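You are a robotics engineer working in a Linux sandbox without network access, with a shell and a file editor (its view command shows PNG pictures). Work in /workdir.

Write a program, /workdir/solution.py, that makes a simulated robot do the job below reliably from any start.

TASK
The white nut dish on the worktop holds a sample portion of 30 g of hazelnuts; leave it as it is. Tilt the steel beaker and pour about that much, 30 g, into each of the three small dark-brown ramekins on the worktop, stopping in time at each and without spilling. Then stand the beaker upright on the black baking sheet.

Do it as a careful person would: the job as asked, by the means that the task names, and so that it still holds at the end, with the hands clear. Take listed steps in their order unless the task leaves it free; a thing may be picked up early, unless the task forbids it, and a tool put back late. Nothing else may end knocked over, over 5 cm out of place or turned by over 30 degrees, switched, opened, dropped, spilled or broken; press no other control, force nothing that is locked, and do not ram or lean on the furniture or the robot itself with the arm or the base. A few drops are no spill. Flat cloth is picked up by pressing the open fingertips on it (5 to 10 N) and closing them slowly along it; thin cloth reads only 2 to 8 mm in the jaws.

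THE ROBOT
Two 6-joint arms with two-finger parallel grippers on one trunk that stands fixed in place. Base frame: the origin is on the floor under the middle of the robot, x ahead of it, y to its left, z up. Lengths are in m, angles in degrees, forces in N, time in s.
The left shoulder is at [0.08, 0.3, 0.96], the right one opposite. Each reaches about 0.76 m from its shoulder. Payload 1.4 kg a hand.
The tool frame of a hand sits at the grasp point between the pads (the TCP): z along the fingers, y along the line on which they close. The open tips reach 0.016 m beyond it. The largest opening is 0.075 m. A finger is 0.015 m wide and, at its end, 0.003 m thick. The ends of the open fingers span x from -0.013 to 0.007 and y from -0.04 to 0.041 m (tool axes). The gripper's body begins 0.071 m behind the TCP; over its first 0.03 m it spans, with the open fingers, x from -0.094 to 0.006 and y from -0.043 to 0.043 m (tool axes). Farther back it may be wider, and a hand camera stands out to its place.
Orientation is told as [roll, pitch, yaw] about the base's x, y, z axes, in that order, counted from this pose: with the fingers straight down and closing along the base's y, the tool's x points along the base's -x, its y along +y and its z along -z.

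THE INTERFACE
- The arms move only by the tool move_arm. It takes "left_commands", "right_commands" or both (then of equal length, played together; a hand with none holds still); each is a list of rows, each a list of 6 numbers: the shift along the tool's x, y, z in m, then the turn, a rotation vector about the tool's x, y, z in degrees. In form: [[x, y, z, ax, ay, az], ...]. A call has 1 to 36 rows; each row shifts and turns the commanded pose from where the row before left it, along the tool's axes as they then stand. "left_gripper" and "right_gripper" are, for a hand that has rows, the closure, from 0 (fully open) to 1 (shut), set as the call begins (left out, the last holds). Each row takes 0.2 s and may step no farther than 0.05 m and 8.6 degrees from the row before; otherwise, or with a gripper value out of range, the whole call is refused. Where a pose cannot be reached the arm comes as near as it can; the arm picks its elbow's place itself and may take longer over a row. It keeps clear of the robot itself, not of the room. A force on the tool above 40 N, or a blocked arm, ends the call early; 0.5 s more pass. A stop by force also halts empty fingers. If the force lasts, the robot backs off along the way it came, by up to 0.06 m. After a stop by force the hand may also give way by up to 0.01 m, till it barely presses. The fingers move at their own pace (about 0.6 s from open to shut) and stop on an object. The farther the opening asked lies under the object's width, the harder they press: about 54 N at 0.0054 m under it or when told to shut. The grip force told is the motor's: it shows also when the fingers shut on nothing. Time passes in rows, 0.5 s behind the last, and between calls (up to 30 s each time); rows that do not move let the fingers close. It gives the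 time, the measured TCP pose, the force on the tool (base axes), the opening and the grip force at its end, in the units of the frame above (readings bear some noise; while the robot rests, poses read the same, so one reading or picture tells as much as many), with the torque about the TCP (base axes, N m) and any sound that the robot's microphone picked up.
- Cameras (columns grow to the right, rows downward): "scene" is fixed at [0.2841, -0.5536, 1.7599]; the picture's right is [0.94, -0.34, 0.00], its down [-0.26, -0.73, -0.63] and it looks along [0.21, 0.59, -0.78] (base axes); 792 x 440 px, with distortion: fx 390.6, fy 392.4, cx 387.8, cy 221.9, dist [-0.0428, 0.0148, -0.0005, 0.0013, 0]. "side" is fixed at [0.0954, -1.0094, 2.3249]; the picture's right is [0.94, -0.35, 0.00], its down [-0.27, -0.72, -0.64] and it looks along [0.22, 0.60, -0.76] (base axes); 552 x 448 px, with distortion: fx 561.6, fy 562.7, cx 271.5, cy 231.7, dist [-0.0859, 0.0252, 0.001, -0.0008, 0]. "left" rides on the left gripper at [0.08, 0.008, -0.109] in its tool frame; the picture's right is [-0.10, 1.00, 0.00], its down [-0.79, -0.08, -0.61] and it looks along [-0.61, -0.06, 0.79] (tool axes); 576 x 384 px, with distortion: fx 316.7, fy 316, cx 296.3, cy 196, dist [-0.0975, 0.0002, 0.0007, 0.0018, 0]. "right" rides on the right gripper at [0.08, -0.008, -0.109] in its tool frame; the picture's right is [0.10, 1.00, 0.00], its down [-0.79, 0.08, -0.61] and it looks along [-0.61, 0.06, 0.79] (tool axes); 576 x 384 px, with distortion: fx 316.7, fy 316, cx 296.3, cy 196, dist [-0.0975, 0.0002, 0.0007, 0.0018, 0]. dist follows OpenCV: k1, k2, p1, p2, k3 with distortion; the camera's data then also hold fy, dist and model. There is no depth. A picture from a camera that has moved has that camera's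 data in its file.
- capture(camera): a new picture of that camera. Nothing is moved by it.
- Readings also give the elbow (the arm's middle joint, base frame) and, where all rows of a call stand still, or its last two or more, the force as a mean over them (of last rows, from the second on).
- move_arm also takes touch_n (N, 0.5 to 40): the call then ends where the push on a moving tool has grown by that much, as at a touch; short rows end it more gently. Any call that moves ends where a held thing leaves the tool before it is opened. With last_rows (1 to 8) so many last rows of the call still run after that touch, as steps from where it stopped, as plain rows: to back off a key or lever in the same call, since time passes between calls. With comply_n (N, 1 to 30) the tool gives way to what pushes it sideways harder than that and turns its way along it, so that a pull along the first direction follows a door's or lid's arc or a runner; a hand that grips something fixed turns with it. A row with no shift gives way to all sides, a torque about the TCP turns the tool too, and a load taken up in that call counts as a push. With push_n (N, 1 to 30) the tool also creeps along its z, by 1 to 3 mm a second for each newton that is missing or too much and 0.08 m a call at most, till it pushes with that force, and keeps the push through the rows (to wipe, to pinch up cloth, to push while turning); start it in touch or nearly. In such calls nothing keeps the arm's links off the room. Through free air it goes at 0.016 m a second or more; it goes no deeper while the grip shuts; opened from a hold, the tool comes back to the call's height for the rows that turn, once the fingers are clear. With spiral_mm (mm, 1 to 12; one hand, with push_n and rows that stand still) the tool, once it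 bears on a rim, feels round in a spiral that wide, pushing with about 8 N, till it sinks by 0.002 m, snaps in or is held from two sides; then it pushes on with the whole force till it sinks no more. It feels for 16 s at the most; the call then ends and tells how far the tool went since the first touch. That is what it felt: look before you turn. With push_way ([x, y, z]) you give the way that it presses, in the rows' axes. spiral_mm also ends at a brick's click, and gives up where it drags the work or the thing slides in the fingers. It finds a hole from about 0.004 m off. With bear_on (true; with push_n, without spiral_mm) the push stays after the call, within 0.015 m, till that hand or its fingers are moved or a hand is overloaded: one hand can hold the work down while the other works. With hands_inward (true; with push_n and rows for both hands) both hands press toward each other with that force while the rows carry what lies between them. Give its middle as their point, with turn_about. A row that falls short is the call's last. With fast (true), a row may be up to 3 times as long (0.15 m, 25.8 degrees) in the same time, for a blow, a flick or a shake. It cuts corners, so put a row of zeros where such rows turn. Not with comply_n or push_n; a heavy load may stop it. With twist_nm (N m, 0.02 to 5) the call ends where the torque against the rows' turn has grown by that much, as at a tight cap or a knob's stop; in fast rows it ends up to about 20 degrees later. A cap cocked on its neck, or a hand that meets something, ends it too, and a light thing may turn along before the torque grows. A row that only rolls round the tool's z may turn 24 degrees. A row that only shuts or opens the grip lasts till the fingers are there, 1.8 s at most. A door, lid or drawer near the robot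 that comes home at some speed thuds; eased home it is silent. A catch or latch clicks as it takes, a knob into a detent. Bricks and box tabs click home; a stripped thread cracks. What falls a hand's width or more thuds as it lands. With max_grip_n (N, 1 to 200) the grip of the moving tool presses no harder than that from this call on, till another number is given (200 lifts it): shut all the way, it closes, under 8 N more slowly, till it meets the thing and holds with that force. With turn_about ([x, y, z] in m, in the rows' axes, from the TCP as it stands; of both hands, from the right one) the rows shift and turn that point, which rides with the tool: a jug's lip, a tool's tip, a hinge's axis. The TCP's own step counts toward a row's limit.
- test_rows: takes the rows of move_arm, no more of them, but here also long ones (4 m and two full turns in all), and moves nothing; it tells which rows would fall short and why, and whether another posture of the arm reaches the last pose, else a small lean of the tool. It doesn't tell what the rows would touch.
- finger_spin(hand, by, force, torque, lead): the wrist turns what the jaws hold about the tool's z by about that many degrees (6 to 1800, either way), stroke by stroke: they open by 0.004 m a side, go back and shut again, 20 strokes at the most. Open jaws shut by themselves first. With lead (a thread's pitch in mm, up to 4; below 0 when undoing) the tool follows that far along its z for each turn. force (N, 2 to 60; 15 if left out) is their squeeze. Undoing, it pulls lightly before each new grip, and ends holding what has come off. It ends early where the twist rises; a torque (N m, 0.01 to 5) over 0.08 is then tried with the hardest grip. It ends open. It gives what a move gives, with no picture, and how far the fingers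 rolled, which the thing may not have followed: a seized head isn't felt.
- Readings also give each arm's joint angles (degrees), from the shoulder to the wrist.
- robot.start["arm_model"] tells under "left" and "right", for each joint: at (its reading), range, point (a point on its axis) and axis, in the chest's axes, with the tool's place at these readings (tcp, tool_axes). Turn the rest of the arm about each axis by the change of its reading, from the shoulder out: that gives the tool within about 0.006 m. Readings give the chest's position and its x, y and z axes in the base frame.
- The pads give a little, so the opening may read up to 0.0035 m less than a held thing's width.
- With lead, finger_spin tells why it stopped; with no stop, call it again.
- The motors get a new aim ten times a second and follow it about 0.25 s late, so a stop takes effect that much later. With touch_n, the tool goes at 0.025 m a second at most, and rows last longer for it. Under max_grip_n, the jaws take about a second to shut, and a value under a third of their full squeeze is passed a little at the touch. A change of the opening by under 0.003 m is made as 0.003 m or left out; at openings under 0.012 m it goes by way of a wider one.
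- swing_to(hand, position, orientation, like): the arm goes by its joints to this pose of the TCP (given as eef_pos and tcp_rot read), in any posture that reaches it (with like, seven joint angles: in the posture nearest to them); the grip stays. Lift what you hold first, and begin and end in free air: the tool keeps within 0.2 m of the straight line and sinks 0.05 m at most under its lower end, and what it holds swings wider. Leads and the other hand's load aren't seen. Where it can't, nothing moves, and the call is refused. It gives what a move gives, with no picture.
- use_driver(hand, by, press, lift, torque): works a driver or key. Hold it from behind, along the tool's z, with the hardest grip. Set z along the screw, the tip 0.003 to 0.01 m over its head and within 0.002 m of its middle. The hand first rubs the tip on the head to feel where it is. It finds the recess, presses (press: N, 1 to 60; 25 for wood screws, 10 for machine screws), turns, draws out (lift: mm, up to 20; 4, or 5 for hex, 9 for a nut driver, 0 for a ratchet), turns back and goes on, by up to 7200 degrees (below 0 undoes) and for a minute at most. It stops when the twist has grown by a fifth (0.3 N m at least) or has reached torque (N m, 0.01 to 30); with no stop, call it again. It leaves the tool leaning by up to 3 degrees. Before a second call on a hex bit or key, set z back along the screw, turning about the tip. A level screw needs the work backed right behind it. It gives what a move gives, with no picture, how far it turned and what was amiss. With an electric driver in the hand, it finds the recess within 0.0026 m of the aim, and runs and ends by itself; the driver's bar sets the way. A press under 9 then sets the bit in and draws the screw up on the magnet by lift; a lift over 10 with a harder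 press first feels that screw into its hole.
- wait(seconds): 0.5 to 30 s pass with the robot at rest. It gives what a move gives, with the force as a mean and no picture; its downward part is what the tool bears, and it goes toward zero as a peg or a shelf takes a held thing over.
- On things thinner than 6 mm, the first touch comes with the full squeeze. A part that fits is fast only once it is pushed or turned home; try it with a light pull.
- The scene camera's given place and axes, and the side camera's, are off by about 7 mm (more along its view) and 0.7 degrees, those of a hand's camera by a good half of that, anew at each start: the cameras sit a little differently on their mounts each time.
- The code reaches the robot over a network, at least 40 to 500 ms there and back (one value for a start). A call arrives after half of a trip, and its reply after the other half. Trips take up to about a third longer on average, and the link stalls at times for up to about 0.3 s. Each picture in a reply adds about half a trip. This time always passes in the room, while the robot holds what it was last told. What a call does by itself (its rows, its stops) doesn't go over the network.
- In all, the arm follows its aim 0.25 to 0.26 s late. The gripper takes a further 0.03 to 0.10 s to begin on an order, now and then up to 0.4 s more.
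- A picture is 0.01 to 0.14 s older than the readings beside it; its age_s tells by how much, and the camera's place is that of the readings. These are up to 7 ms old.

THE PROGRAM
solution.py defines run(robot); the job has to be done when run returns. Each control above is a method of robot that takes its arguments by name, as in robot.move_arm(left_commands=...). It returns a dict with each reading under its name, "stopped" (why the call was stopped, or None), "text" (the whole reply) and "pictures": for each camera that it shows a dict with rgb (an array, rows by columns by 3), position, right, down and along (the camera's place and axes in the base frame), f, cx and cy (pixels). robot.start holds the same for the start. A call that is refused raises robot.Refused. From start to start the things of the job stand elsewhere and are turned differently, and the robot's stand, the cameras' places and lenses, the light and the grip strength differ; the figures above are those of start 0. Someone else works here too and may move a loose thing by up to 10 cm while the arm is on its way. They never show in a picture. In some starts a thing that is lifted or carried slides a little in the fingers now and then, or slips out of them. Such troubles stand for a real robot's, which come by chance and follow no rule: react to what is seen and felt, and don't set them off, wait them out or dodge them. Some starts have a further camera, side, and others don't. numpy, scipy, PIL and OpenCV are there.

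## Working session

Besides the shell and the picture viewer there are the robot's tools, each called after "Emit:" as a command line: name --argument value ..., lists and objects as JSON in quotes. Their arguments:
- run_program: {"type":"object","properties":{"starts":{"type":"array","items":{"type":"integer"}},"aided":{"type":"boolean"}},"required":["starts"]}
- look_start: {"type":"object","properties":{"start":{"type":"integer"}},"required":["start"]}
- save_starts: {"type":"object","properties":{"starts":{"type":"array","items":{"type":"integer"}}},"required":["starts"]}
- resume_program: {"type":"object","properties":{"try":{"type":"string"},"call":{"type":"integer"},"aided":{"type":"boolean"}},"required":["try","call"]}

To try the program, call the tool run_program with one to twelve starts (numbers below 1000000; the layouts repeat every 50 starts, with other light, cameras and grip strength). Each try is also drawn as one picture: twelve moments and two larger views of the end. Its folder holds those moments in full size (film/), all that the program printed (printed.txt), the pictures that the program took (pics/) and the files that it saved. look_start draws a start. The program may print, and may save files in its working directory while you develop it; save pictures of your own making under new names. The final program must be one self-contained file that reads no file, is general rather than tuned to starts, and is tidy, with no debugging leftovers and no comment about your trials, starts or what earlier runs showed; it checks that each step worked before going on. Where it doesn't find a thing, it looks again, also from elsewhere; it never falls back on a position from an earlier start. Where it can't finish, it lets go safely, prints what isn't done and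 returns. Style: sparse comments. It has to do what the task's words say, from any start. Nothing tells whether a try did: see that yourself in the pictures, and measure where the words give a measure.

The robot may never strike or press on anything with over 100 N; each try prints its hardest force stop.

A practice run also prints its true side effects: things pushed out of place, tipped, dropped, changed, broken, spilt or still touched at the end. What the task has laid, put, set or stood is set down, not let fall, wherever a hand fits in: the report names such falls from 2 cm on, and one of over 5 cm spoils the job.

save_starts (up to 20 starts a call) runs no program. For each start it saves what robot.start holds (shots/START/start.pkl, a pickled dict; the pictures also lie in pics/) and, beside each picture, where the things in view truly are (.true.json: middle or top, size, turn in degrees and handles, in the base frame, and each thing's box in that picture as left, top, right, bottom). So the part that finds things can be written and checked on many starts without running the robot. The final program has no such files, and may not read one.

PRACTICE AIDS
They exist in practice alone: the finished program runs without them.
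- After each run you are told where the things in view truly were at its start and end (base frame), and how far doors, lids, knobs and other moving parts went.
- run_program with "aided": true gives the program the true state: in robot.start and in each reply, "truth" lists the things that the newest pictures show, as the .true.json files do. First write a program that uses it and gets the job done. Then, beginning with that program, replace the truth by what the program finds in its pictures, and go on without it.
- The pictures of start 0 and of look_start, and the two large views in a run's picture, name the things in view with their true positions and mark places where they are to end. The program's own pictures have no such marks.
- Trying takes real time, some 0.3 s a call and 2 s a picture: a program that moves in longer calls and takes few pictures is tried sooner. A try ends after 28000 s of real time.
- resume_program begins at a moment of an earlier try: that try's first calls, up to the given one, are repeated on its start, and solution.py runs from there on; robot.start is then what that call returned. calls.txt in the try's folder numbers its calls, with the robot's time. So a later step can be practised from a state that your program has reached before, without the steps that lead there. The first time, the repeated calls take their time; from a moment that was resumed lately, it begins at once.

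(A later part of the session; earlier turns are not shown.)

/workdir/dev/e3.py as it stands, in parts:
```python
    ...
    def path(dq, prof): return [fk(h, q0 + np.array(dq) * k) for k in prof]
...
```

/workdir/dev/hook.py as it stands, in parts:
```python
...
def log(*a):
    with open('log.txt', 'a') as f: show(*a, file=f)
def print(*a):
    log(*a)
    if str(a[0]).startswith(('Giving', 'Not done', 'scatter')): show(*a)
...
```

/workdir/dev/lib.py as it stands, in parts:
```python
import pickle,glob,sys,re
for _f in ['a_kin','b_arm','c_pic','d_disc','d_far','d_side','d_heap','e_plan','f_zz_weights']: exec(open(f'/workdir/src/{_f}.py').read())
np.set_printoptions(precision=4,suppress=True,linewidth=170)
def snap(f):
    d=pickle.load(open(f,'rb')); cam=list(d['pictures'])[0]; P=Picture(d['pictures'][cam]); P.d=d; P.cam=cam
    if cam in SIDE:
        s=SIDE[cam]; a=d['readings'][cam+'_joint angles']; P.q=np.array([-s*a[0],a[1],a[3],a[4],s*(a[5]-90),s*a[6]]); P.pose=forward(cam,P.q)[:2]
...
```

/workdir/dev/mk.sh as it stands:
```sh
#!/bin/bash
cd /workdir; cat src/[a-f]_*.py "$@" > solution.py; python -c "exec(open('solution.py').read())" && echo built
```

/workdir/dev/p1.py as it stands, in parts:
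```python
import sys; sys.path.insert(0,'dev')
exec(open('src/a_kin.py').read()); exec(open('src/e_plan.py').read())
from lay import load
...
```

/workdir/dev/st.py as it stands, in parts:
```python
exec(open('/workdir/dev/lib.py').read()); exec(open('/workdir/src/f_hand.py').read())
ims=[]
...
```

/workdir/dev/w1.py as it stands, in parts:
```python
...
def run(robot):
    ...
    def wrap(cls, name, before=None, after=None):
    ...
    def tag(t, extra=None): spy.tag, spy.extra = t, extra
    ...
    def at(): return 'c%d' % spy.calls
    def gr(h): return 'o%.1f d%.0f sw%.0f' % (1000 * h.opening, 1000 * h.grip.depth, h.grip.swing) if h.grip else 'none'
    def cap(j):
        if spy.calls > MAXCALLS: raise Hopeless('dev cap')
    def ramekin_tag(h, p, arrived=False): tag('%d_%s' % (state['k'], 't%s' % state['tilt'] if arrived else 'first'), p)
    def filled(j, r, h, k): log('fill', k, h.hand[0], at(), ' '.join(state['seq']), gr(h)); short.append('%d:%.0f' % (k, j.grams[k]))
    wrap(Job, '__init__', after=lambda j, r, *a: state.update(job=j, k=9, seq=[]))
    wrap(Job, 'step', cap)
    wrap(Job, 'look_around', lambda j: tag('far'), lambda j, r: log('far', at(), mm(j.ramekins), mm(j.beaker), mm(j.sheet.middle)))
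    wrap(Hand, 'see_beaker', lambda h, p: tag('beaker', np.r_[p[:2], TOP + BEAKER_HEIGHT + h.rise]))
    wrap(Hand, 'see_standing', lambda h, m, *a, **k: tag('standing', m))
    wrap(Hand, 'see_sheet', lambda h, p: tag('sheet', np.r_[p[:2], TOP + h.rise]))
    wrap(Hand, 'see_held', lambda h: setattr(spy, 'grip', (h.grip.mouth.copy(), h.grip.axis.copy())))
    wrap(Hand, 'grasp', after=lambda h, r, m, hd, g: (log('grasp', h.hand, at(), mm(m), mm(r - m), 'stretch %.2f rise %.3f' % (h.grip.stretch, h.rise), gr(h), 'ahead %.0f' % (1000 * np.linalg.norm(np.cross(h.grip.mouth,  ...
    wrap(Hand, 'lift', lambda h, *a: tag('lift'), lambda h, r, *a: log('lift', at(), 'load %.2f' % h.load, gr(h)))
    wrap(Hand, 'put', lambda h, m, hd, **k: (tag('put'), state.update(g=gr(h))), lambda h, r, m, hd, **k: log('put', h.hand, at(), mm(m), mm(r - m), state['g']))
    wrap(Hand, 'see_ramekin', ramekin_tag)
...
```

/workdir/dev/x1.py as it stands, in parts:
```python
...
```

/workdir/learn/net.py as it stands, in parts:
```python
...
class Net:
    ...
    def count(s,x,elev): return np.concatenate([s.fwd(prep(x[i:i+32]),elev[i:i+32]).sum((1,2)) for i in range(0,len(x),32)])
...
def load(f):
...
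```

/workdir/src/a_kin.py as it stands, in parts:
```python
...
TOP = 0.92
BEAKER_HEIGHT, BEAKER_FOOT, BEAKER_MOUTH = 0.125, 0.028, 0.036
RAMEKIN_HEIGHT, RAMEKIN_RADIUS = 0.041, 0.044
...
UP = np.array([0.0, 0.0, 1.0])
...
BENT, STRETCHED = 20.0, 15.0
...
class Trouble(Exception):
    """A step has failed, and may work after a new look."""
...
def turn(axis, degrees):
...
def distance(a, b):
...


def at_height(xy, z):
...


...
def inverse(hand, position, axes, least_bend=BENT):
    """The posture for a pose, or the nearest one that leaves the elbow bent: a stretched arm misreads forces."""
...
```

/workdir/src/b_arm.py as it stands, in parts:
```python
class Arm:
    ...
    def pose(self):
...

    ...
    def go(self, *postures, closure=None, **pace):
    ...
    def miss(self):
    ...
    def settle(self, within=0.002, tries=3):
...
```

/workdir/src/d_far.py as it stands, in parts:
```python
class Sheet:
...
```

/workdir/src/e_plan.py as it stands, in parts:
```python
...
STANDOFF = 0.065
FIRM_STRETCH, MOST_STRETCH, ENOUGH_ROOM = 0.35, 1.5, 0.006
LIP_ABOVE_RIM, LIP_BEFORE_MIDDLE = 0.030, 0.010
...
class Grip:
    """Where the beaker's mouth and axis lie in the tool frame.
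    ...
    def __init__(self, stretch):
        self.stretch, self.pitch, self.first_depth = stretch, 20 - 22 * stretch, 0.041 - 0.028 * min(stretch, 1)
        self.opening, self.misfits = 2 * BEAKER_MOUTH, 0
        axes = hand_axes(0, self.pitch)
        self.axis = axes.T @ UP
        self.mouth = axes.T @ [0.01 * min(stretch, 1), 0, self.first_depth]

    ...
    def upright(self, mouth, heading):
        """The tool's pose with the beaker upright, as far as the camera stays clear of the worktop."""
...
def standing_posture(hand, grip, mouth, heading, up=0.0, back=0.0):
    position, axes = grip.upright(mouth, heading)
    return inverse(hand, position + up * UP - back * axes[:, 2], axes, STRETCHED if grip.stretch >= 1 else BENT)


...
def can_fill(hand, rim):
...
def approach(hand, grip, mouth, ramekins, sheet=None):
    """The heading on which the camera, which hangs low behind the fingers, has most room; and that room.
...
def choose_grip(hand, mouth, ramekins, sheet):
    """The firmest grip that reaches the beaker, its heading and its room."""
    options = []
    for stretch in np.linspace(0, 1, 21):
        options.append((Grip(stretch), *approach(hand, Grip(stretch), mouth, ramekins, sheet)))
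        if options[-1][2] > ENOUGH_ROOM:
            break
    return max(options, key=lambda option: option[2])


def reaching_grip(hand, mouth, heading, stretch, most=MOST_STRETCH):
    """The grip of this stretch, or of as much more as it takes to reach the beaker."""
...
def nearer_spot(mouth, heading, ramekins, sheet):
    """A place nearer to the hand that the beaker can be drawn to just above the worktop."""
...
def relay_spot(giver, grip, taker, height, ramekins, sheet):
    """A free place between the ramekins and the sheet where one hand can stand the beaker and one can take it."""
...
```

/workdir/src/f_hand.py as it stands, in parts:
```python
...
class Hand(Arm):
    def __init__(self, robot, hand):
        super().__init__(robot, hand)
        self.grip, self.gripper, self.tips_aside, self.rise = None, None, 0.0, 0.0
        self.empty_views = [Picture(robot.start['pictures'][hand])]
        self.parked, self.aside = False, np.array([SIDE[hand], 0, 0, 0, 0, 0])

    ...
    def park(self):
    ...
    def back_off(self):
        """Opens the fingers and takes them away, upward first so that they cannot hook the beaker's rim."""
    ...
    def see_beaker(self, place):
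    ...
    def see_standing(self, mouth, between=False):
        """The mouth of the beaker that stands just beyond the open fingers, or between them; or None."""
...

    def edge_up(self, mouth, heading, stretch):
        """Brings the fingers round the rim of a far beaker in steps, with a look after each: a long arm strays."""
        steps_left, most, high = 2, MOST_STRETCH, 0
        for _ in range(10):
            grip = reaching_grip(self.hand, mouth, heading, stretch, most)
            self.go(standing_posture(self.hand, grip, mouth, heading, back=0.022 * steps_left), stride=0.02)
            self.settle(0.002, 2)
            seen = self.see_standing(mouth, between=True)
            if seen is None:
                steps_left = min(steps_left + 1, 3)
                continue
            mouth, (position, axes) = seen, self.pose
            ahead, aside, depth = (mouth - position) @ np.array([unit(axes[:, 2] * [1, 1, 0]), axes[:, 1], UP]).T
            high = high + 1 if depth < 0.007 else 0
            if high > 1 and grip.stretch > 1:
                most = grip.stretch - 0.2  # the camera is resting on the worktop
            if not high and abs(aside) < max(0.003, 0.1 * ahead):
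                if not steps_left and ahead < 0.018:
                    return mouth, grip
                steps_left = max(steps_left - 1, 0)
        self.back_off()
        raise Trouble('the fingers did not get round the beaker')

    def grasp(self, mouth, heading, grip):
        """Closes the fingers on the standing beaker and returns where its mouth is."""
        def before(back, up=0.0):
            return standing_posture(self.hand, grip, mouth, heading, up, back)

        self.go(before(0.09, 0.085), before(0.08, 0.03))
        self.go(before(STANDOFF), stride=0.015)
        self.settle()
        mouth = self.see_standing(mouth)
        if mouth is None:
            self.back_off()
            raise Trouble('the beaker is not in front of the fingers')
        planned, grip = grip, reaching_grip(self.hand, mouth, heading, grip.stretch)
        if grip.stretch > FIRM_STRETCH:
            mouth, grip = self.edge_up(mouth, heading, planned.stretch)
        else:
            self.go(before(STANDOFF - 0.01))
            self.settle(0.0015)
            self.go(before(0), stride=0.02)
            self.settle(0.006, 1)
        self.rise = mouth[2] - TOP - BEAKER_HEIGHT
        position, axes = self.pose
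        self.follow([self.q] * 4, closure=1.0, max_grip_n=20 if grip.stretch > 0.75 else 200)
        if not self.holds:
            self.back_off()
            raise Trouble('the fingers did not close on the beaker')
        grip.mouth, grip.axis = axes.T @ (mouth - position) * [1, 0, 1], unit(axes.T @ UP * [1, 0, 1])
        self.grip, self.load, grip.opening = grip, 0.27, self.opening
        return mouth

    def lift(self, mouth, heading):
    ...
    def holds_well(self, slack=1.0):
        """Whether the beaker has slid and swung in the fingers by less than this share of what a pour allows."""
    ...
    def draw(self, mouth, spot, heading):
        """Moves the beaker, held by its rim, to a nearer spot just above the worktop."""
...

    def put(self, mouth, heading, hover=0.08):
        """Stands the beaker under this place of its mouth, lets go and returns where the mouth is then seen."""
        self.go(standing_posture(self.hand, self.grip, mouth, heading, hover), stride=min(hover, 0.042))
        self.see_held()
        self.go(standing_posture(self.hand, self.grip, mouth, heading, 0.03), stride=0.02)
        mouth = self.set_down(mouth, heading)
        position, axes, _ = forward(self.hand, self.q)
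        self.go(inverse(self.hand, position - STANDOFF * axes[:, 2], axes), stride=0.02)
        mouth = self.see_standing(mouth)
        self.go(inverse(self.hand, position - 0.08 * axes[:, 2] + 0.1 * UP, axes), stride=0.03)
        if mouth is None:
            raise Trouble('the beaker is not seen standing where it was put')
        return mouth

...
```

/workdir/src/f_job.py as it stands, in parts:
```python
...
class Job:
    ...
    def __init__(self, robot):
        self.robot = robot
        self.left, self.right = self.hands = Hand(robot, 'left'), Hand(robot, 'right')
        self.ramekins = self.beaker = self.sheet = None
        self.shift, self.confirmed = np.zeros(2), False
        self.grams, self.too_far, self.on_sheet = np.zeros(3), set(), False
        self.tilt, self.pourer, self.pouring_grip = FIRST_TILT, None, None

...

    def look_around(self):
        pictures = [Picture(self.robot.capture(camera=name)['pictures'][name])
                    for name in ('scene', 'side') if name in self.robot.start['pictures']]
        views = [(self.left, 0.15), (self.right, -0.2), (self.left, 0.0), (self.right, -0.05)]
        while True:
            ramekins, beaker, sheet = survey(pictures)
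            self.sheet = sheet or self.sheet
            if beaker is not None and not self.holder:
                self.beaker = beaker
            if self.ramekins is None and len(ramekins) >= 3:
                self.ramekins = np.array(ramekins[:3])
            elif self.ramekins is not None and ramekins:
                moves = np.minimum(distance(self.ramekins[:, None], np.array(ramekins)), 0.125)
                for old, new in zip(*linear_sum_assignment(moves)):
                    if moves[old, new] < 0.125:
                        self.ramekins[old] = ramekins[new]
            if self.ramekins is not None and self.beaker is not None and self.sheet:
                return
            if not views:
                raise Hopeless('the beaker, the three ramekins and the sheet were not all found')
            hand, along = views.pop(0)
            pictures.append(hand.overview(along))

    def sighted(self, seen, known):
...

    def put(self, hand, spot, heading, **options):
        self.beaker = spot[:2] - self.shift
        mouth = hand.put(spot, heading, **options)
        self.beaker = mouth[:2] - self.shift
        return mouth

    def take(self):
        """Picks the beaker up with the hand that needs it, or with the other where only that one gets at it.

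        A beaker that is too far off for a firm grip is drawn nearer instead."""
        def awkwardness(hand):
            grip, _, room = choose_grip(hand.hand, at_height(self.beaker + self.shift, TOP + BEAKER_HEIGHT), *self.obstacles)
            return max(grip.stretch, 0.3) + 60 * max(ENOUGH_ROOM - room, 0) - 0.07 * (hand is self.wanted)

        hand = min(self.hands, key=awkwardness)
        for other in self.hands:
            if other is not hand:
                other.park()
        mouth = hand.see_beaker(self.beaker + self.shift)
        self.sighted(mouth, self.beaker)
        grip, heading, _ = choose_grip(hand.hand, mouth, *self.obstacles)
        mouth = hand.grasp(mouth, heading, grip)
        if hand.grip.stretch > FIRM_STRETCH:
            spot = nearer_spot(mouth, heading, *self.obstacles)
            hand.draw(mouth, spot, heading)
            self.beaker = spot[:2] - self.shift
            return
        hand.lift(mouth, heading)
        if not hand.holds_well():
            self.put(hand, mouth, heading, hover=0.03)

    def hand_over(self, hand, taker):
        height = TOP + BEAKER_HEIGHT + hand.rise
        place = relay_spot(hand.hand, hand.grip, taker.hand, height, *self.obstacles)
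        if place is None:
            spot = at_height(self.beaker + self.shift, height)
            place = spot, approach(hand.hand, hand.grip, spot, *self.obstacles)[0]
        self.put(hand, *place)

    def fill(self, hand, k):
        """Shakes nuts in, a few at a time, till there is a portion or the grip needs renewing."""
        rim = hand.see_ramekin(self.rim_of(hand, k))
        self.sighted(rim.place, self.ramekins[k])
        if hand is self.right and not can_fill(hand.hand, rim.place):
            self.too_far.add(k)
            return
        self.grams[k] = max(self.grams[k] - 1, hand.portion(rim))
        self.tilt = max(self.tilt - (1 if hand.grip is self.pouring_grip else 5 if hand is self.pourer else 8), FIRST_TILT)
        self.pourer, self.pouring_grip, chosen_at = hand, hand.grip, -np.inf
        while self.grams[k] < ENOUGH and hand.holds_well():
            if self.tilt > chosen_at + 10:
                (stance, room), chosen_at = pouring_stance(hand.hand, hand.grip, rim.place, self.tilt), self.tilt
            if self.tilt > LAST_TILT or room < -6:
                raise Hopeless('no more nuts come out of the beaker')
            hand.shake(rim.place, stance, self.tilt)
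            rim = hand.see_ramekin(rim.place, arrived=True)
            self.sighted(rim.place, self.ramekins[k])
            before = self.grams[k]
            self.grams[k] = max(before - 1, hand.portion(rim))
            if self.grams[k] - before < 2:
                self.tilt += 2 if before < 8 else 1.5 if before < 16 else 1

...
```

View /workdir/m.png

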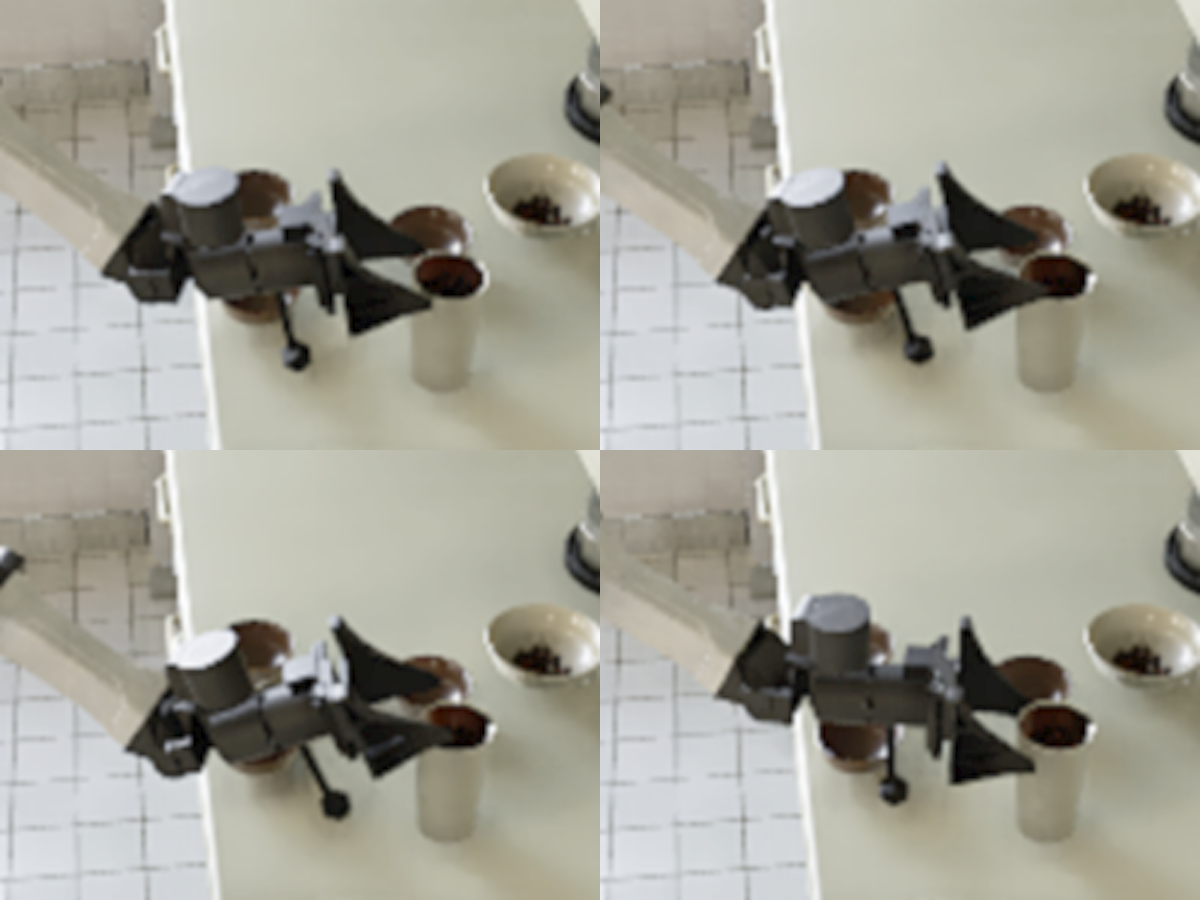

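```bash
cd /workdir; python - <<'E'
def sub(f,a,b):
    s=open(f).read(); assert s.count(a)==1,(f,a,s.count(a)); open(f,'w').write(s.replace(a,b))
p='src/e_plan.py'
sub(p,'FIRM_STRETCH, MOST_STRETCH, ENOUGH_ROOM = 0.35, 1.5, 0.006','FIRM_STRETCH, RIM_STRETCH, MOST_STRETCH = 0.35, 0.7, 1.5\nENOUGH_ROOM, AMPLE_ROOM = 0.006, 0.015')
sub(p,'''        self.stretch, self.pitch, self.first_depth = stretch, 20 - 22 * stretch, 0.041 - 0.028 * min(stretch, 1)
''','''        self.stretch, self.pitch = stretch, 20 - 22 * stretch
        self.first_depth = np.interp(stretch, (0, FIRM_STRETCH, RIM_STRETCH), (0.041, 0.031, 0.013))
''')
sub(p,'''    return inverse(hand, position + up * UP - back * axes[:, 2], axes, STRETCHED if grip.stretch >= 1 else BENT)''',
'''    position = position + up * UP - back * axes[:, 2] + back * max(axes[2, 2], 0) * UP
    return inverse(hand, position, axes, STRETCHED if grip.stretch >= RIM_STRETCH else BENT)''')
sub(p,'''    for stretch in np.linspace(0, 1, 21):''','''    for stretch in np.arange(0, MOST_STRETCH, 0.05):''')
sub(p,'''    return max(options, key=lambda option: option[2])''','''    return max(options, key=lambda option: option[2] - 0.002 * option[0].stretch)''')
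p='src/f_hand.py'
s=open(p).read(); a=s.index('    def edge_up('); b=s.index('    def grasp(')
s=s[:a]+'''    def edge_up(self, mouth, heading, stretch):
        """Brings the fingers round the rim of a far beaker in steps, with a look after each: a long arm strays."""
        steps_left, most, ahead = 2, MOST_STRETCH, turn(2, heading)[:, 0]
        for _ in range(10):
            back = 0.022 * steps_left
            grip = reaching_grip(self.hand, mouth - back * ahead, heading, stretch, most)
            self.go(standing_posture(self.hand, grip, mouth, heading, back=back), stride=0.02)
            self.settle(0.002, 2)
            if self.miss()[2] < -0.006:  # the camera rests on the worktop
                most, self.trim = max(min(most, grip.stretch) - 0.15, RIM_STRETCH), np.zeros(6)
            seen = self.see_standing(mouth, between=True)
            if seen is None:
                steps_left = min(steps_left + 1, 3)
                continue
            mouth = seen
            short, aside, low = (grip.upright(mouth, heading)[0] - self.pose[0]) @ turn(2, heading)
            if abs(aside) < 0.003 + 0.001 * steps_left and low > -0.006 - 0.2 * back:
                if not steps_left and short < 0.008:
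                    return mouth, grip
                steps_left = max(steps_left - 1, 0)
        self.back_off()
        raise Trouble('the fingers did not get round the beaker')

'''+s[b:]
open(p,'w').write(s)
sub(p,'''        self.go(before(0.09, 0.085), before(0.08, 0.03))''','''        first = grip = Grip(min(grip.stretch, RIM_STRETCH))
        self.go(before(0.09, 0.085), before(0.08, 0.03))''')
sub(p,'''        planned, grip = grip, reaching_grip(self.hand, mouth, heading, grip.stretch)''','''        grip = reaching_grip(self.hand, mouth, heading, first.stretch)''')
sub(p,'self.edge_up(mouth, heading, planned.stretch)','self.edge_up(mouth, heading, first.stretch)')
sub(p,'max_grip_n=20 if grip.stretch > 0.75 else 200','max_grip_n=20 if grip.stretch >= RIM_STRETCH else 200')
sub(p,'''self.tips_aside, self.rise = None, None, 0.0, 0.0''','''self.tips_aside, self.rise, self.misses = None, None, 0.0, 0.0, 0''')
p='src/f_job.py'
sub(p,'''self.too_far, self.on_sheet = np.zeros(3), set(), False''','''self.too_far, self.hand_overs, self.on_sheet = np.zeros(3), set(), 0, False''')
sub(p,'''    def look_around(self):
''','''    def look_around(self, beaker_within=np.inf):
''')
sub(p,'''            if beaker is not None and not self.holder:
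''','''            if beaker is not None and (self.beaker is None or not self.holder and distance(beaker, self.beaker) < beaker_within):
''')
s=open(p).read(); a=s.index('    def put('); b=s.index('    def fill(')
s=s[:a]+'''    def put(self, hand, spot, heading, **options):
        self.beaker = spot[:2] - self.shift
        mouth = hand.put(spot, heading, **options)
        self.beaker = mouth[:2] - self.shift
        return mouth

    def stand_back(self, hand):
        hand.park()
        self.look_around(beaker_within=0.06)

    def take(self):
        """Picks the beaker up with the hand that needs it, or with the other where that one gets at it better.

        A beaker that is too far off for a firm grip is drawn nearer instead."""
        def awkwardness(hand):
            grip, _, room = choose_grip(hand.hand, at_height(self.beaker + self.shift, TOP + BEAKER_HEIGHT), *self.obstacles)
            return (max(grip.stretch, 0.3) + 30 * max(AMPLE_ROOM - room, 0) + 0.15 * hand.misses
                    - (0.07 + 0.35 * self.hand_overs) * (hand is self.wanted))

        hand = min(self.hands, key=awkwardness)
        mouth = hand.see_beaker(self.beaker + self.shift)
        self.sighted(mouth, self.beaker)
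        grip, heading, _ = choose_grip(hand.hand, mouth, *self.obstacles)
        hand.misses += 1
        mouth = hand.grasp(mouth, heading, grip)
        hand.misses = 0
        if hand.grip.stretch > FIRM_STRETCH:
            spot = nearer_spot(mouth, heading, *self.obstacles)
            hand.draw(mouth, spot, heading)
            self.beaker = spot[:2] - self.shift
            return self.stand_back(hand)
        hand.lift(mouth, heading)
        if not hand.holds_well():
            self.put(hand, mouth, heading, hover=0.03)
            self.stand_back(hand)
        elif hand is self.wanted:
            self.hand_overs = 0

    def hand_over(self, hand, taker):
        height = TOP + BEAKER_HEIGHT + hand.rise
        place = relay_spot(hand.hand, hand.grip, taker.hand, height, *self.obstacles)
        if place is None:
            spot = at_height(self.beaker + self.shift, height)
            place = spot, approach(hand.hand, hand.grip, spot, *self.obstacles)[0]
        self.hand_overs += 1
        self.put(hand, *place)
        self.stand_back(hand)

'''+s[b:]
open(p,'w').write(s)
sub('dev/w1.py',"wrap(Job, 'look_around', lambda j: tag('far'), lambda j, r: log(","wrap(Job, 'look_around', lambda j, **k: tag('far'), lambda j, r, **k: log(")
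E
cat > dev/p5.py <<'E'
exec(open('/workdir/dev/lib.py').read()); sys.path.insert(0,'dev'); from lay import load
import time
for s,L in load().items():
    rams=np.array([r['centre'][:2] for r in L['ram']]); S=Sheet(L['sheet'][0]['centre'],L['sheet'][0]['yaw']); m=at_height(L['beaker'][0]['centre'],1.045); t=time.time(); o='%d'%s
    want='right' if all(can_fill('right',at_height(r,TOP+RAMEKIN_HEIGHT)) for r in rams) else 'left'; a={}
    for h in 'right','left':
        g,hd,room=choose_grip(h,m,rams,S); o+=' %s s%.2f r%.0f'%(h[0],g.stretch,1000*room); a[h]=max(g.stretch,.3)+30*max(AMPLE_ROOM-room,0)-.07*(h==want)
    p=relay_spot('right',Grip(0),'left',1.045,rams,S)
    g,hd,room=choose_grip('left',p[0],rams,S) if p else (Grip(9),0,0)
    print(o,want[0],'->',min(a,key=a.get)[0],'relay s%.2f r%.0f'%(g.stretch,1000*room),end=' | ' if s%2==0 else '\n')
E
python dev/p5.py
```

```text
0 r s0.00 r25 l s0.80 r16 r -> r relay s0.00 r25 | 1 r s0.00 r25 l s1.00 r11 l -> r relay s0.00 r25
2 r s0.00 r25 l s0.65 r25 l -> r relay s0.00 r25 | 3 r s0.00 r25 l s0.00 r15 r -> r relay s0.00 r25
4 r s0.00 r13 l s1.10 r14 r -> r relay s0.05 r12 | 5 r s0.50 r25 l s1.45 r-27 l -> r relay s0.00 r25
6 r s0.00 r24 l s0.00 r20 r -> r relay s0.00 r25 | 7 r s0.00 r25 l s0.55 r15 r -> r relay s0.00 r25
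9 r s0.00 r23 l s0.00 r7 l -> r relay s0.00 r25
10 r s0.00 r25 l s0.00 r25 r -> r relay s0.00 r25 | 12 r s0.00 r25 l s1.45 r-13 l -> r relay s0.00 r25 | 13 r s1.35 r25 l s1.45 r-49 l -> r relay s0.00 r25
14 r s0.00 r12 l s0.35 r9 r -> r relay s0.00 r25 | 15 r s1.05 r25 l s1.45 r-18 l -> r relay s0.00 r25
16 r s0.00 r25 l s0.00 r25 r -> r relay s0.00 r25 | 17 r s0.00 r25 l s0.00 r25 r -> r relay s0.00 r25
18 r s0.95 r9 l s0.85 r12 l -> l relay s0.00 r25 | 19 r s0.00 r25 l s1.45 r-4 l -> r relay s0.00 r25
20 r s0.00 r22 l s0.00 r12 r -> r relay s0.00 r25 | 21 r s0.15 r25 l s1.45 r-52 l -> r relay s0.00 r25
22 r s0.00 r25 l s0.25 r8 l -> r relay s0.00 r25 | 23 r s0.00 r25 l s1.10 r6 r -> r relay s0.00 r25
24 r s0.00 r25 l s1.45 r-2 r -> r relay s0.00 r24 | 25 r s0.00 r25 l s0.00 r25 r -> r relay s0.00 r25
26 r s0.00 r25 l s0.00 r13 l -> l relay s0.00 r25 | 27 r s0.00 r25 l s0.10 r10 r -> r relay s0.00 r25
28 r s0.00 r14 l s0.00 r11 r -> r relay s0.00 r15 | 29 r s0.00 r25 l s0.75 r12 r -> r relay s0.10 r25
30 r s0.00 r25 l s1.25 r11 r -> r relay s0.00 r25 | 31 r s0.90 r18 l s1.45 r2 l -> r relay s0.00 r25
32 r s0.00 r17 l s0.50 r9 r -> r relay s0.00 r21 | 33 r s0.00 r14 l s1.45 r-18 r -> r relay s0.10 r11
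34 r s0.00 r25 l s1.45 r-32 r -> r relay s0.00 r25 | 35 r s0.00 r25 l s0.95 r9 l -> r relay s0.00 r25
36 r s0.05 r25 l s1.00 r13 l -> r relay s0.00 r25 | 37 r s0.00 r25 l s0.35 r9 r -> r relay s0.00 r25
38 r s0.00 r25 l s1.40 r5 r -> r relay s0.00 r25 | 39 r s0.00 r25 l s0.00 r25 r -> r relay s0.00 r25
```

```bash
cd /workdir; dev/mk.sh dev/hook.py dev/w1.py dev/x1.py; timeout 500 python -u dev/smoke.py 024_start81 70 2>&1 | tail -3; cat /tmp/smoke/log.txt | tail -14
```

```text
built
smoke: enough
  c17 ah 46 lat 1.2 dep 14 | d 770 z 1048 miss [-1,1,7] F 1 q3 50 pit 5
  c21 ah 27 lat 5.2 dep 21 | d 770 z 1050 miss [-3,5,8] F 1 q3 37 pit 5
  c25 ah 28 lat 10.2 dep 5 | d 766 z 1047 miss [0,6,-4] F 1 q3 38 pit 5
  c29? ah 30 lat -2.2 dep 3 | d 766 z 1047 miss [2,-2,-8] F 1 q3 42 pit 4
  c33? ah 52 lat -2.5 dep 2 | d 766 z 1047 miss [2,-2,-7] F 1 q3 57 pit 4
  c37? ah 74 lat -2.3 dep 1 | d 766 z 1047 miss [2,-2,-7] F 1 q3 68 pit 4
  c41? ah 74 lat -2.3 dep 1 | d 766 z 1047 miss [2,-2,-7] F 1 q3 68 pit 4
  c45? ah 74 lat -2.3 dep 1 | d 766 z 1047 miss [2,-2,-7] F 1 q3 68 pit 4
  c49? ah 74 lat -2.3 dep 1 | d 766 z 1047 miss [2,-2,-7] F 1 q3 68 pit 4
  c53? ah 74 lat -2.3 dep 1 | d 766 z 1047 miss [2,-2,-7] F 1 q3 68 pit 4
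  T the fingers did not get round the beaker
far c59 [[553,84],[574,255],[696,161]] [752,2] [655,-245]
  T the beaker is not where it was seen
far c70 [[553,84],[574,255],[696,161]] [752,2] [655,-245]
```

Emit:
run_program --starts '[13,113,18,68,31,15,55]' --aided true

```text
start 13: the program ran to its end; ended at 161 s after 115 calls; force stops 1, the hardest at 40 N; side effects: none; picture: runs/025_start13/film.png
truly, at the start (base frame, m): steel beaker middle [0.8, -0.069, 0.983], turned 2.0 degrees; ramekin middle [0.529, 0.049, 0.941], turned 140.0 degrees; ramekin middle [0.556, 0.206, 0.941], turned -84.0 degrees; ramekin middle [0.707, 0.094, 0.941], turned 0.0 degrees; small baking sheet middle [0.682, -0.356, 0.93], turned 78.0 degrees; food box cupboard drawer middle [0.7, -0.265, 0.793], slid to 0.0 (shut 0.0, open 0.41); bowl cupboard drawer middle [0.699, 0.25, 0.792], slid to 0.0 (shut 0.0, open 0.41)
truly, at the end (base frame, m): steel beaker middle [0.551, -0.122, 0.983], turned -2.0 degrees; ramekin middle [0.529, 0.049, 0.941], turned 140.0 degrees; ramekin middle [0.556, 0.206, 0.941], turned -84.0 degrees; ramekin middle [0.707, 0.094, 0.941], turned 0.0 degrees; small baking sheet middle [0.682, -0.356, 0.93], turned 78.0 degrees
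truly, parts that move: food box cupboard drawer slides from 0 (shut) to 410 (open) mm: 0 at the start, 0 to 0 on the way, 0 at the end; bowl cupboard drawer slides from 0 (shut) to 410 (open) mm: 0 at the start, 0 to 0 on the way, 0 at the end; switch turns from 0 (shut) to 14 (open) degrees: 0 at the start, 0 to 0 on the way, 0 at the end; lid turns from 0 (shut) to 82 (open) degrees: -0 at the start, -0 to -0 on the way, -0 at the end; lid turns from 0 (shut) to 82 (open) degrees: -0 at the start, -0 to -0 on the way, -0 at the end
R R c115 t160 real 394

start 113: the program ran to its end; ended at 128 s after 98 calls; force stops 0; side effects: none; picture: runs/025_start113/film.png
truly, at the start (base frame, m): steel beaker middle [0.8, -0.069, 0.983], turned 2.0 degrees; ramekin middle [0.529, 0.049, 0.941], turned 140.0 degrees; ramekin middle [0.556, 0.206, 0.941], turned -84.0 degrees; ramekin middle [0.707, 0.094, 0.941], turned 0.0 degrees; small baking sheet middle [0.682, -0.356, 0.93], turned 78.0 degrees; food box cupboard drawer middle [0.7, -0.265, 0.793], slid to 0.0 (shut 0.0, open 0.41); bowl cupboard drawer middle [0.699, 0.25, 0.792], slid to 0.0 (shut 0.0, open 0.41)
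truly, at the end (base frame, m): steel beaker middle [0.544, -0.122, 0.983], turned 0.0 degrees; ramekin middle [0.529, 0.049, 0.941], turned 140.0 degrees; ramekin middle [0.556, 0.206, 0.941], turned -84.0 degrees; ramekin middle [0.707, 0.094, 0.941], turned 0.0 degrees; small baking sheet middle [0.682, -0.356, 0.93], turned 78.0 degrees
truly, parts that move: food box cupboard drawer slides from 0 (shut) to 410 (open) mm: 0 at the start, 0 to 0 on the way, 0 at the end; bowl cupboard drawer slides from 0 (shut) to 410 (open) mm: 0 at the start, 0 to 0 on the way, 0 at the end; switch turns from 0 (shut) to 14 (open) degrees: 0 at the start, 0 to 0 on the way, 0 at the end; lid turns from 0 (shut) to 82 (open) degrees: -0 at the start, -0 to -0 on the way, -0 at the end; lid turns from 0 (shut) to 82 (open) degrees: -0 at the start, -0 to -0 on the way, -0 at the end
R R R c98 t127 real 321

start 18: the program ran to its end; ended at 99 s after 61 calls; force stops 0; side effects: none; picture: runs/025_start18/film.png
truly, at the start (base frame, m): steel beaker middle [0.753, 0.019, 0.983], turned 111.0 degrees; ramekin middle [0.585, 0.121, 0.941], turned -81.0 degrees; ramekin middle [0.595, 0.264, 0.941], turned 83.0 degrees; ramekin middle [0.773, 0.181, 0.941], turned 5.0 degrees; small baking sheet middle [0.709, -0.198, 0.93], turned 167.0 degrees; bowl cupboard drawer middle [0.749, 0.4, 0.792], slid to 0.0 (shut 0.0, open 0.41); food box cupboard drawer middle [0.75, -0.115, 0.793], slid to 0.0 (shut 0.0, open 0.41)
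truly, at the end (base frame, m): steel beaker middle [0.626, -0.002, 0.983], turned 91.0 degrees; ramekin middle [0.585, 0.121, 0.941], turned -81.0 degrees; ramekin middle [0.595, 0.264, 0.941], turned 83.0 degrees; ramekin middle [0.773, 0.181, 0.941], turned 5.0 degrees; small baking sheet middle [0.709, -0.198, 0.93], turned 167.0 degrees
truly, parts that move: bowl cupboard drawer slides from 0 (shut) to 410 (open) mm: 0 at the start, 0 to 0 on the way, 0 at the end; food box cupboard drawer slides from 0 (shut) to 410 (open) mm: 0 at the start, 0 to 0 on the way, 0 at the end
L L c61 t98 real 250

start 68: the program ran to its end; ended at 91 s after 64 calls; force stops 0; side effects: none; picture: runs/025_start68/film.png
truly, at the start (base frame, m): steel beaker middle [0.753, 0.019, 0.983], turned 111.0 degrees; ramekin middle [0.585, 0.121, 0.941], turned -81.0 degrees; ramekin middle [0.595, 0.264, 0.941], turned 83.0 degrees; ramekin middle [0.773, 0.181, 0.941], turned 5.0 degrees; small baking sheet middle [0.709, -0.198, 0.93], turned 167.0 degrees; bowl cupboard drawer middle [0.749, 0.4, 0.792], slid to 0.0 (shut 0.0, open 0.41); food box cupboard drawer middle [0.75, -0.115, 0.793], slid to 0.0 (shut 0.0, open 0.41)
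truly, at the end (base frame, m): steel beaker middle [0.629, 0.0, 0.983], turned 77.0 degrees; ramekin middle [0.585, 0.121, 0.941], turned -81.0 degrees; ramekin middle [0.595, 0.264, 0.941], turned 83.0 degrees; ramekin middle [0.773, 0.181, 0.941], turned 5.0 degrees; small baking sheet middle [0.709, -0.198, 0.93], turned 167.0 degrees
truly, parts that move: bowl cupboard drawer slides from 0 (shut) to 410 (open) mm: 0 at the start, 0 to 0 on the way, 0 at the end; food box cupboard drawer slides from 0 (shut) to 410 (open) mm: 0 at the start, 0 to 0 on the way, 0 at the end
L L c64 t90 real 235

start 31: the program ran to its end; ended at 88 s after 58 calls; force stops 0; side effects: none; picture: runs/025_start31/film.png
truly, at the start (base frame, m): steel beaker middle [0.761, -0.003, 0.983], turned 165.0 degrees; ramekin middle [0.562, 0.078, 0.941], turned 176.0 degrees; ramekin middle [0.583, 0.246, 0.941], turned 104.0 degrees; ramekin middle [0.709, 0.163, 0.941], turned -75.0 degrees; small baking sheet middle [0.664, -0.249, 0.929], turned -52.0 degrees; bowl cupboard drawer middle [0.749, 0.3, 0.792], slid to 0.0 (shut 0.0, open 0.41); food box cupboard drawer middle [0.75, -0.215, 0.793], slid to 0.0 (shut 0.0, open 0.41)
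truly, at the end (base frame, m): steel beaker middle [0.582, -0.066, 0.983], turned 122.0 degrees; ramekin middle [0.562, 0.078, 0.941], turned 176.0 degrees; ramekin middle [0.583, 0.246, 0.941], turned 104.0 degrees; ramekin middle [0.709, 0.163, 0.941], turned -75.0 degrees; small baking sheet middle [0.664, -0.249, 0.929], turned -52.0 degrees
truly, parts that move: bowl cupboard drawer slides from 0 (shut) to 410 (open) mm: 0 at the start, 0 to 0 on the way, 0 at the end; food box cupboard drawer slides from 0 (shut) to 410 (open) mm: 0 at the start, 0 to 0 on the way, 0 at the end; switch turns from 0 (shut) to 14 (open) degrees: 0 at the start, 0 to 0 on the way, 0 at the end
R L c58 t87 real 205

start 15: the program ran to its end; ended at 96 s after 53 calls; force stops 0; side effects: none; picture: runs/025_start15/film.png
truly, at the start (base frame, m): steel beaker middle [0.776, -0.024, 0.983], turned -143.0 degrees; ramekin middle [0.608, 0.068, 0.941], turned 16.0 degrees; ramekin middle [0.536, 0.295, 0.941], turned 72.0 degrees; ramekin middle [0.73, 0.188, 0.941], turned 176.0 degrees; small baking sheet middle [0.614, -0.254, 0.93], turned 23.0 degrees; bowl cupboard drawer middle [0.699, 0.35, 0.792], slid to 0.0 (shut 0.0, open 0.41); food box cupboard drawer middle [0.7, -0.165, 0.793], slid to 0.0 (shut 0.0, open 0.41)
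truly, at the end (base frame, m): steel beaker middle [0.561, -0.051, 0.983], turned -135.0 degrees; ramekin middle [0.608, 0.068, 0.941], turned 16.0 degrees; ramekin middle [0.536, 0.295, 0.941], turned 72.0 degrees; ramekin middle [0.73, 0.188, 0.941], turned 176.0 degrees; small baking sheet middle [0.614, -0.254, 0.93], turned 23.0 degrees
truly, parts that move: bowl cupboard drawer slides from 0 (shut) to 410 (open) mm: 0 at the start, 0 to 0 on the way, 0 at the end; food box cupboard drawer slides from 0 (shut) to 410 (open) mm: 0 at the start, 0 to 0 on the way, 0 at the end; switch turns from 0 (shut) to 14 (open) degrees: 0 at the start, 0 to 0 on the way, 0 at the end
R R c53 t94 real 216

start 55: the program ran to its end; ended at 89 s after 55 calls; force stops 0; side effects: none; picture: runs/025_start55/film.png
truly, at the start (base frame, m): steel beaker middle [0.767, -0.083, 0.983], turned 59.0 degrees; ramekin middle [0.516, 0.029, 0.941], turned -121.0 degrees; ramekin middle [0.59, 0.241, 0.941], turned 123.0 degrees; ramekin middle [0.721, 0.112, 0.941], turned 69.0 degrees; small baking sheet middle [0.714, -0.336, 0.93], turned 154.0 degrees; food box cupboard drawer middle [0.7, -0.265, 0.793], slid to 0.0 (shut 0.0, open 0.41); bowl cupboard drawer middle [0.699, 0.25, 0.792], slid to 0.0 (shut 0.0, open 0.41)
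truly, at the end (base frame, m): steel beaker middle [0.524, -0.125, 0.983], turned 74.0 degrees; ramekin middle [0.516, 0.029, 0.941], turned -121.0 degrees; ramekin middle [0.59, 0.241, 0.941], turned 123.0 degrees; ramekin middle [0.721, 0.112, 0.941], turned 69.0 degrees; small baking sheet middle [0.714, -0.336, 0.93], turned 154.0 degrees; front right hob knob middle [0.491, 0.66, 0.805], turned to -0.0 degrees (shut 0.0, open 240.0)
truly, parts that move: food box cupboard drawer slides from 0 (shut) to 410 (open) mm: 0 at the start, 0 to 0 on the way, 0 at the end; bowl cupboard drawer slides from 0 (shut) to 410 (open) mm: 0 at the start, 0 to 0 on the way, 0 at the end; front right hob knob turns from 0 (shut) to 240 (open) degrees: -0 at the start, -0 to -0 on the way, -0 at the end; switch turns from 0 (shut) to 14 (open) degrees: 0 at the start, 0 to 0 on the way, 0 at the end; lid turns from 0 (shut) to 82 (open) degrees: -0 at the start, -0 to -0 on the way, -0 at the end
R R c55 t88 real 224
```

```bash
cd /workdir; for s in 13 113 18; do echo "== $s"; grep -v '^Est' runs/025_start$s/log.txt | cut -c1-125; done; grep -h "^grasp\|  T\|!!" runs/025_start{68,31,15,55}/log.txt | cut -c1-120
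```

```text
== 13
far c4 [[559,207],[530,51],[710,96]] [804,-73] [690,-355]
  c11 ah 61 lat 1.2 dep 23 | d 782 z 1088 miss [1,-1,0] F 1 q3 47 pit 5
  c15? ah 52 lat -4.2 dep -8 | d 782 z 1088 miss [2,-3,-17] F 1 q3 32 pit 3
  c19 ah 68 lat -6.6 dep -1 | d 776 z 1082 miss [1,3,-2] F 7 q3 52 pit 4
  c22 ah 72 lat 4.9 dep 11 | d 775 z 1083 miss [1,-1,2] F 3 q3 57 pit 5
  c24 ah 52 lat -0.1 dep 7 | d 775 z 1082 miss [1,0,-2] F 16 q3 44 pit 4
  c28 ah 46 lat -1.0 dep -1 | d 783 z 1084 miss [1,1,-16] F 9 q3 28 pit 3
  c32 ah 45 lat 0.1 dep 6 | d 783 z 1084 miss [0,2,-11] F 14 q3 28 pit 3
  c36 ah 44 lat 4.7 dep 51 | d 784 z 1070 miss [2,-2,40] F 18 q3 33 pit 9
  c40 ah 36 lat -5.9 dep 14 | d 778 z 1081 miss [3,0,-19] F 14 q3 28 pit 4
  c44 ah 39 lat -1.2 dep 16 | d 783 z 1079 miss [-1,-4,-5] F 23 q3 28 pit 3
   !! 45 stopped in row 1 (right hand): the force on the tool passed its limit at 40 N (the readings are from after the stop)
  T the right arm was stopped: stopped in row 1 (right hand): the force on the tool passed its
far c52 [[559,207],[530,51],[710,96]] [804,-73] [690,-355]
  c61 ah 61 lat 4.2 dep 19 | d 781 z 1089 miss [0,4,-3] F 8 q3 47 pit 4
  c65 ah 49 lat 0.1 dep 22 | d 782 z 1085 miss [-2,-1,17] F 1 q3 32 pit 7
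  c69 ah 23 lat 0.5 dep 20 | d 773 z 1083 miss [-1,-1,9] F 10 q3 34 pit -2
  c71 ah 4 lat -1.5 dep 5 | d 767 z 1075 miss [0,-2,-1] F 13 q3 33 pit -13
  c75 ah 12 lat -0.7 dep 19 | d 768 z 1080 miss [0,3,1] F 4 q3 36 pit -6
grasp right c76 [816,-61,1074] [-23,-9,6] stretch 1.20 rise 0.035 o68.5 d19 sw0 ahead 12
far c86 [[559,207],[530,51],[710,95]] [732,-94] [690,-355]
  c94 ah 53 lat 2.7 dep 26 | d 704 z 1079 miss [-1,1,-1] F 1 q3 72 pit 13
grasp right c101 [744,-84,1070] [-13,-3,10] stretch 0.30 rise 0.034 o65.3 d33 sw0 ahead 3
lift c103 load 0.32 o65.3 d30 sw1
  c111 ah 69 lat 1.3 dep 19 | d 522 z 1077 miss [-1,-2,0] F 5 q3 126 pit 13
put right c112 [542,-120,1079] [8,2,-2] o65.3 d30 sw1
far c115 [[559,207],[530,51],[710,96]] [554,-125] [690,-355]
== 113
far c4 [[525,49],[554,206],[704,95]] [799,-72] [680,-360]
  c13 ah 65 lat 14.5 dep 21 | d 780 z 1081 miss [0,3,7] F 4 q3 50 pit 6
  c17 ah 50 lat 1.0 dep 15 | d 779 z 1083 miss [0,-1,4] F 11 q3 39 pit 5
  c20 ah 23 lat -4.3 dep 7 | d 771 z 1077 miss [0,-2,1] F 9 q3 35 pit -2
  c24 ah 31 lat -2.3 dep 9 | d 774 z 1075 miss [0,-2,-1] F 9 q3 33 pit 2
  c28 ah 2 lat -2.3 dep 2 | d 766 z 1068 miss [0,-1,-4] F 9 q3 32 pit -13
  c32 ah 13 lat -0.6 dep 12 | d 768 z 1074 miss [1,2,-6] F 8 q3 34 pit -4
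grasp right c33 [813,-72,1075] [-20,1,-2] stretch 1.10 rise 0.029 o68.5 d12 sw-0 ahead 13
far c43 [[527,49],[554,208],[704,95]] [737,-93] [680,-360]
  c50 ah 54 lat 15.6 dep 23 | d 711 z 1074 miss [-1,1,2] F 2 q3 72 pit 12
  c54 ah 51 lat 0.3 dep 26 | d 716 z 1082 miss [-1,-1,-3] F 5 q3 68 pit 12
  c57 ah 21 lat -2.9 dep 21 | d 712 z 1076 miss [0,1,1] F 6 q3 54 pit 13
  c61 ah -10 lat 1.0 dep 26 | d 700 z 1068 miss [-1,1,3] F 17 q3 46 pit 12
grasp right c62 [753,-95,1071] [-25,5,-3] stretch 0.35 rise 0.023 o65.3 d26 sw-0 ahead 10
far c72 [[527,49],[554,208],[704,93]] [669,-111] [680,-360]
  c78 ah 55 lat 10.9 dep 20 | d 640 z 1070 miss [-1,1,-1] F 2 q3 88 pit 20
grasp right c84 [678,-113,1068] [-8,8,2] stretch 0.00 rise 0.025 o64.3 d35 sw-1 ahead 1
lift c86 load 0.26 o64.3 d37 sw0
  c94 ah 62 lat 3.1 dep 11 | d 514 z 1071 miss [-1,0,-5] F 6 q3 120 pit 19
put right c95 [536,-120,1070] [5,1,1] o64.3 d37 sw0
far c98 [[527,49],[552,206],[704,95]] [541,-124] [680,-360]
== 18
far c4 [[607,252],[784,170],[597,112]] [765,7] [720,-205]
  c10 ah 72 lat 3.0 dep 14 | d 756 z 1028 miss [0,-1,-1] F 6 q3 69 pit 5
  c14 ah 48 lat -2.1 dep 12 | d 754 z 1028 miss [-1,-2,3] F 8 q3 59 pit 5
  c18 ah 31 lat -1.4 dep 13 | d 757 z 1030 miss [-1,-1,-1] F 3 q3 48 pit 4
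  c21 ah 11 lat -0.4 dep 12 | d 759 z 1030 miss [0,-1,-1] F 13 q3 36 pit -0
grasp left c22 [762,18,1021] [4,4,9] stretch 0.90 rise -0.015 o66.6 d12 sw-0 ahead 11
far c32 [[607,252],[785,167],[597,112]] [691,18] [720,-205]
  c41 ah 71 lat 2.6 dep 24 | d 694 z 1035 miss [-1,1,-1] F 5 q3 70 pit 20
grasp left c47 [690,30,1029] [11,2,6] stretch 0.00 rise -0.010 o65.1 d36 sw-0 ahead 1
lift c49 load 0.31 o64.2 d36 sw-2
  c57 ah 65 lat -2.4 dep 21 | d 660 z 1041 miss [-1,2,0] F 4 q3 90 pit 19
put left c58 [641,0,1035] [3,-6,6] o64.2 d36 sw-2
far c61 [[607,252],[784,170],[598,112]] [636,-14] [720,-205]
grasp left c27 [761,16,1014] [11,2,27] stretch 1.15 rise -0.004 o67.1 d14 sw0 ahead 12
grasp left c50 [683,29,1023] [13,-2,15] stretch 0.00 rise -0.007 o68.5 d40 sw-0 ahead 1
grasp right c23 [775,12,1035] [-8,-16,18] stretch 1.40 rise 0.008 o70.9 d9 sw0 ahead 2
grasp left c44 [694,-23,1038] [-7,5,9] stretch 0.30 rise 0.002 o64.8 d34 sw0 ahead 4
grasp right c17 [786,-16,1042] [-8,-6,6] stretch 1.20 rise 0.003 o68.3 d10 sw0 ahead 7
grasp right c39 [715,-44,1043] [4,-7,6] stretch 0.00 rise 0.004 o64.2 d40 sw-0 ahead 1
grasp right c20 [782,-65,1041] [-3,-18,15] stretch 0.75 rise 0.011 o71.0 d13 sw-0 ahead 7
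   !! 22 stopped in row 8 (right hand): the held thing left the tool; the commanded pose is now the measured one
  T the right arm was stopped: stopped in row 8 (right hand): the held thing left the tool; th
grasp right c41 [746,-78,1039] [3,-15,18] stretch 0.20 rise 0.012 o68.2 d35 sw0 ahead 3
```

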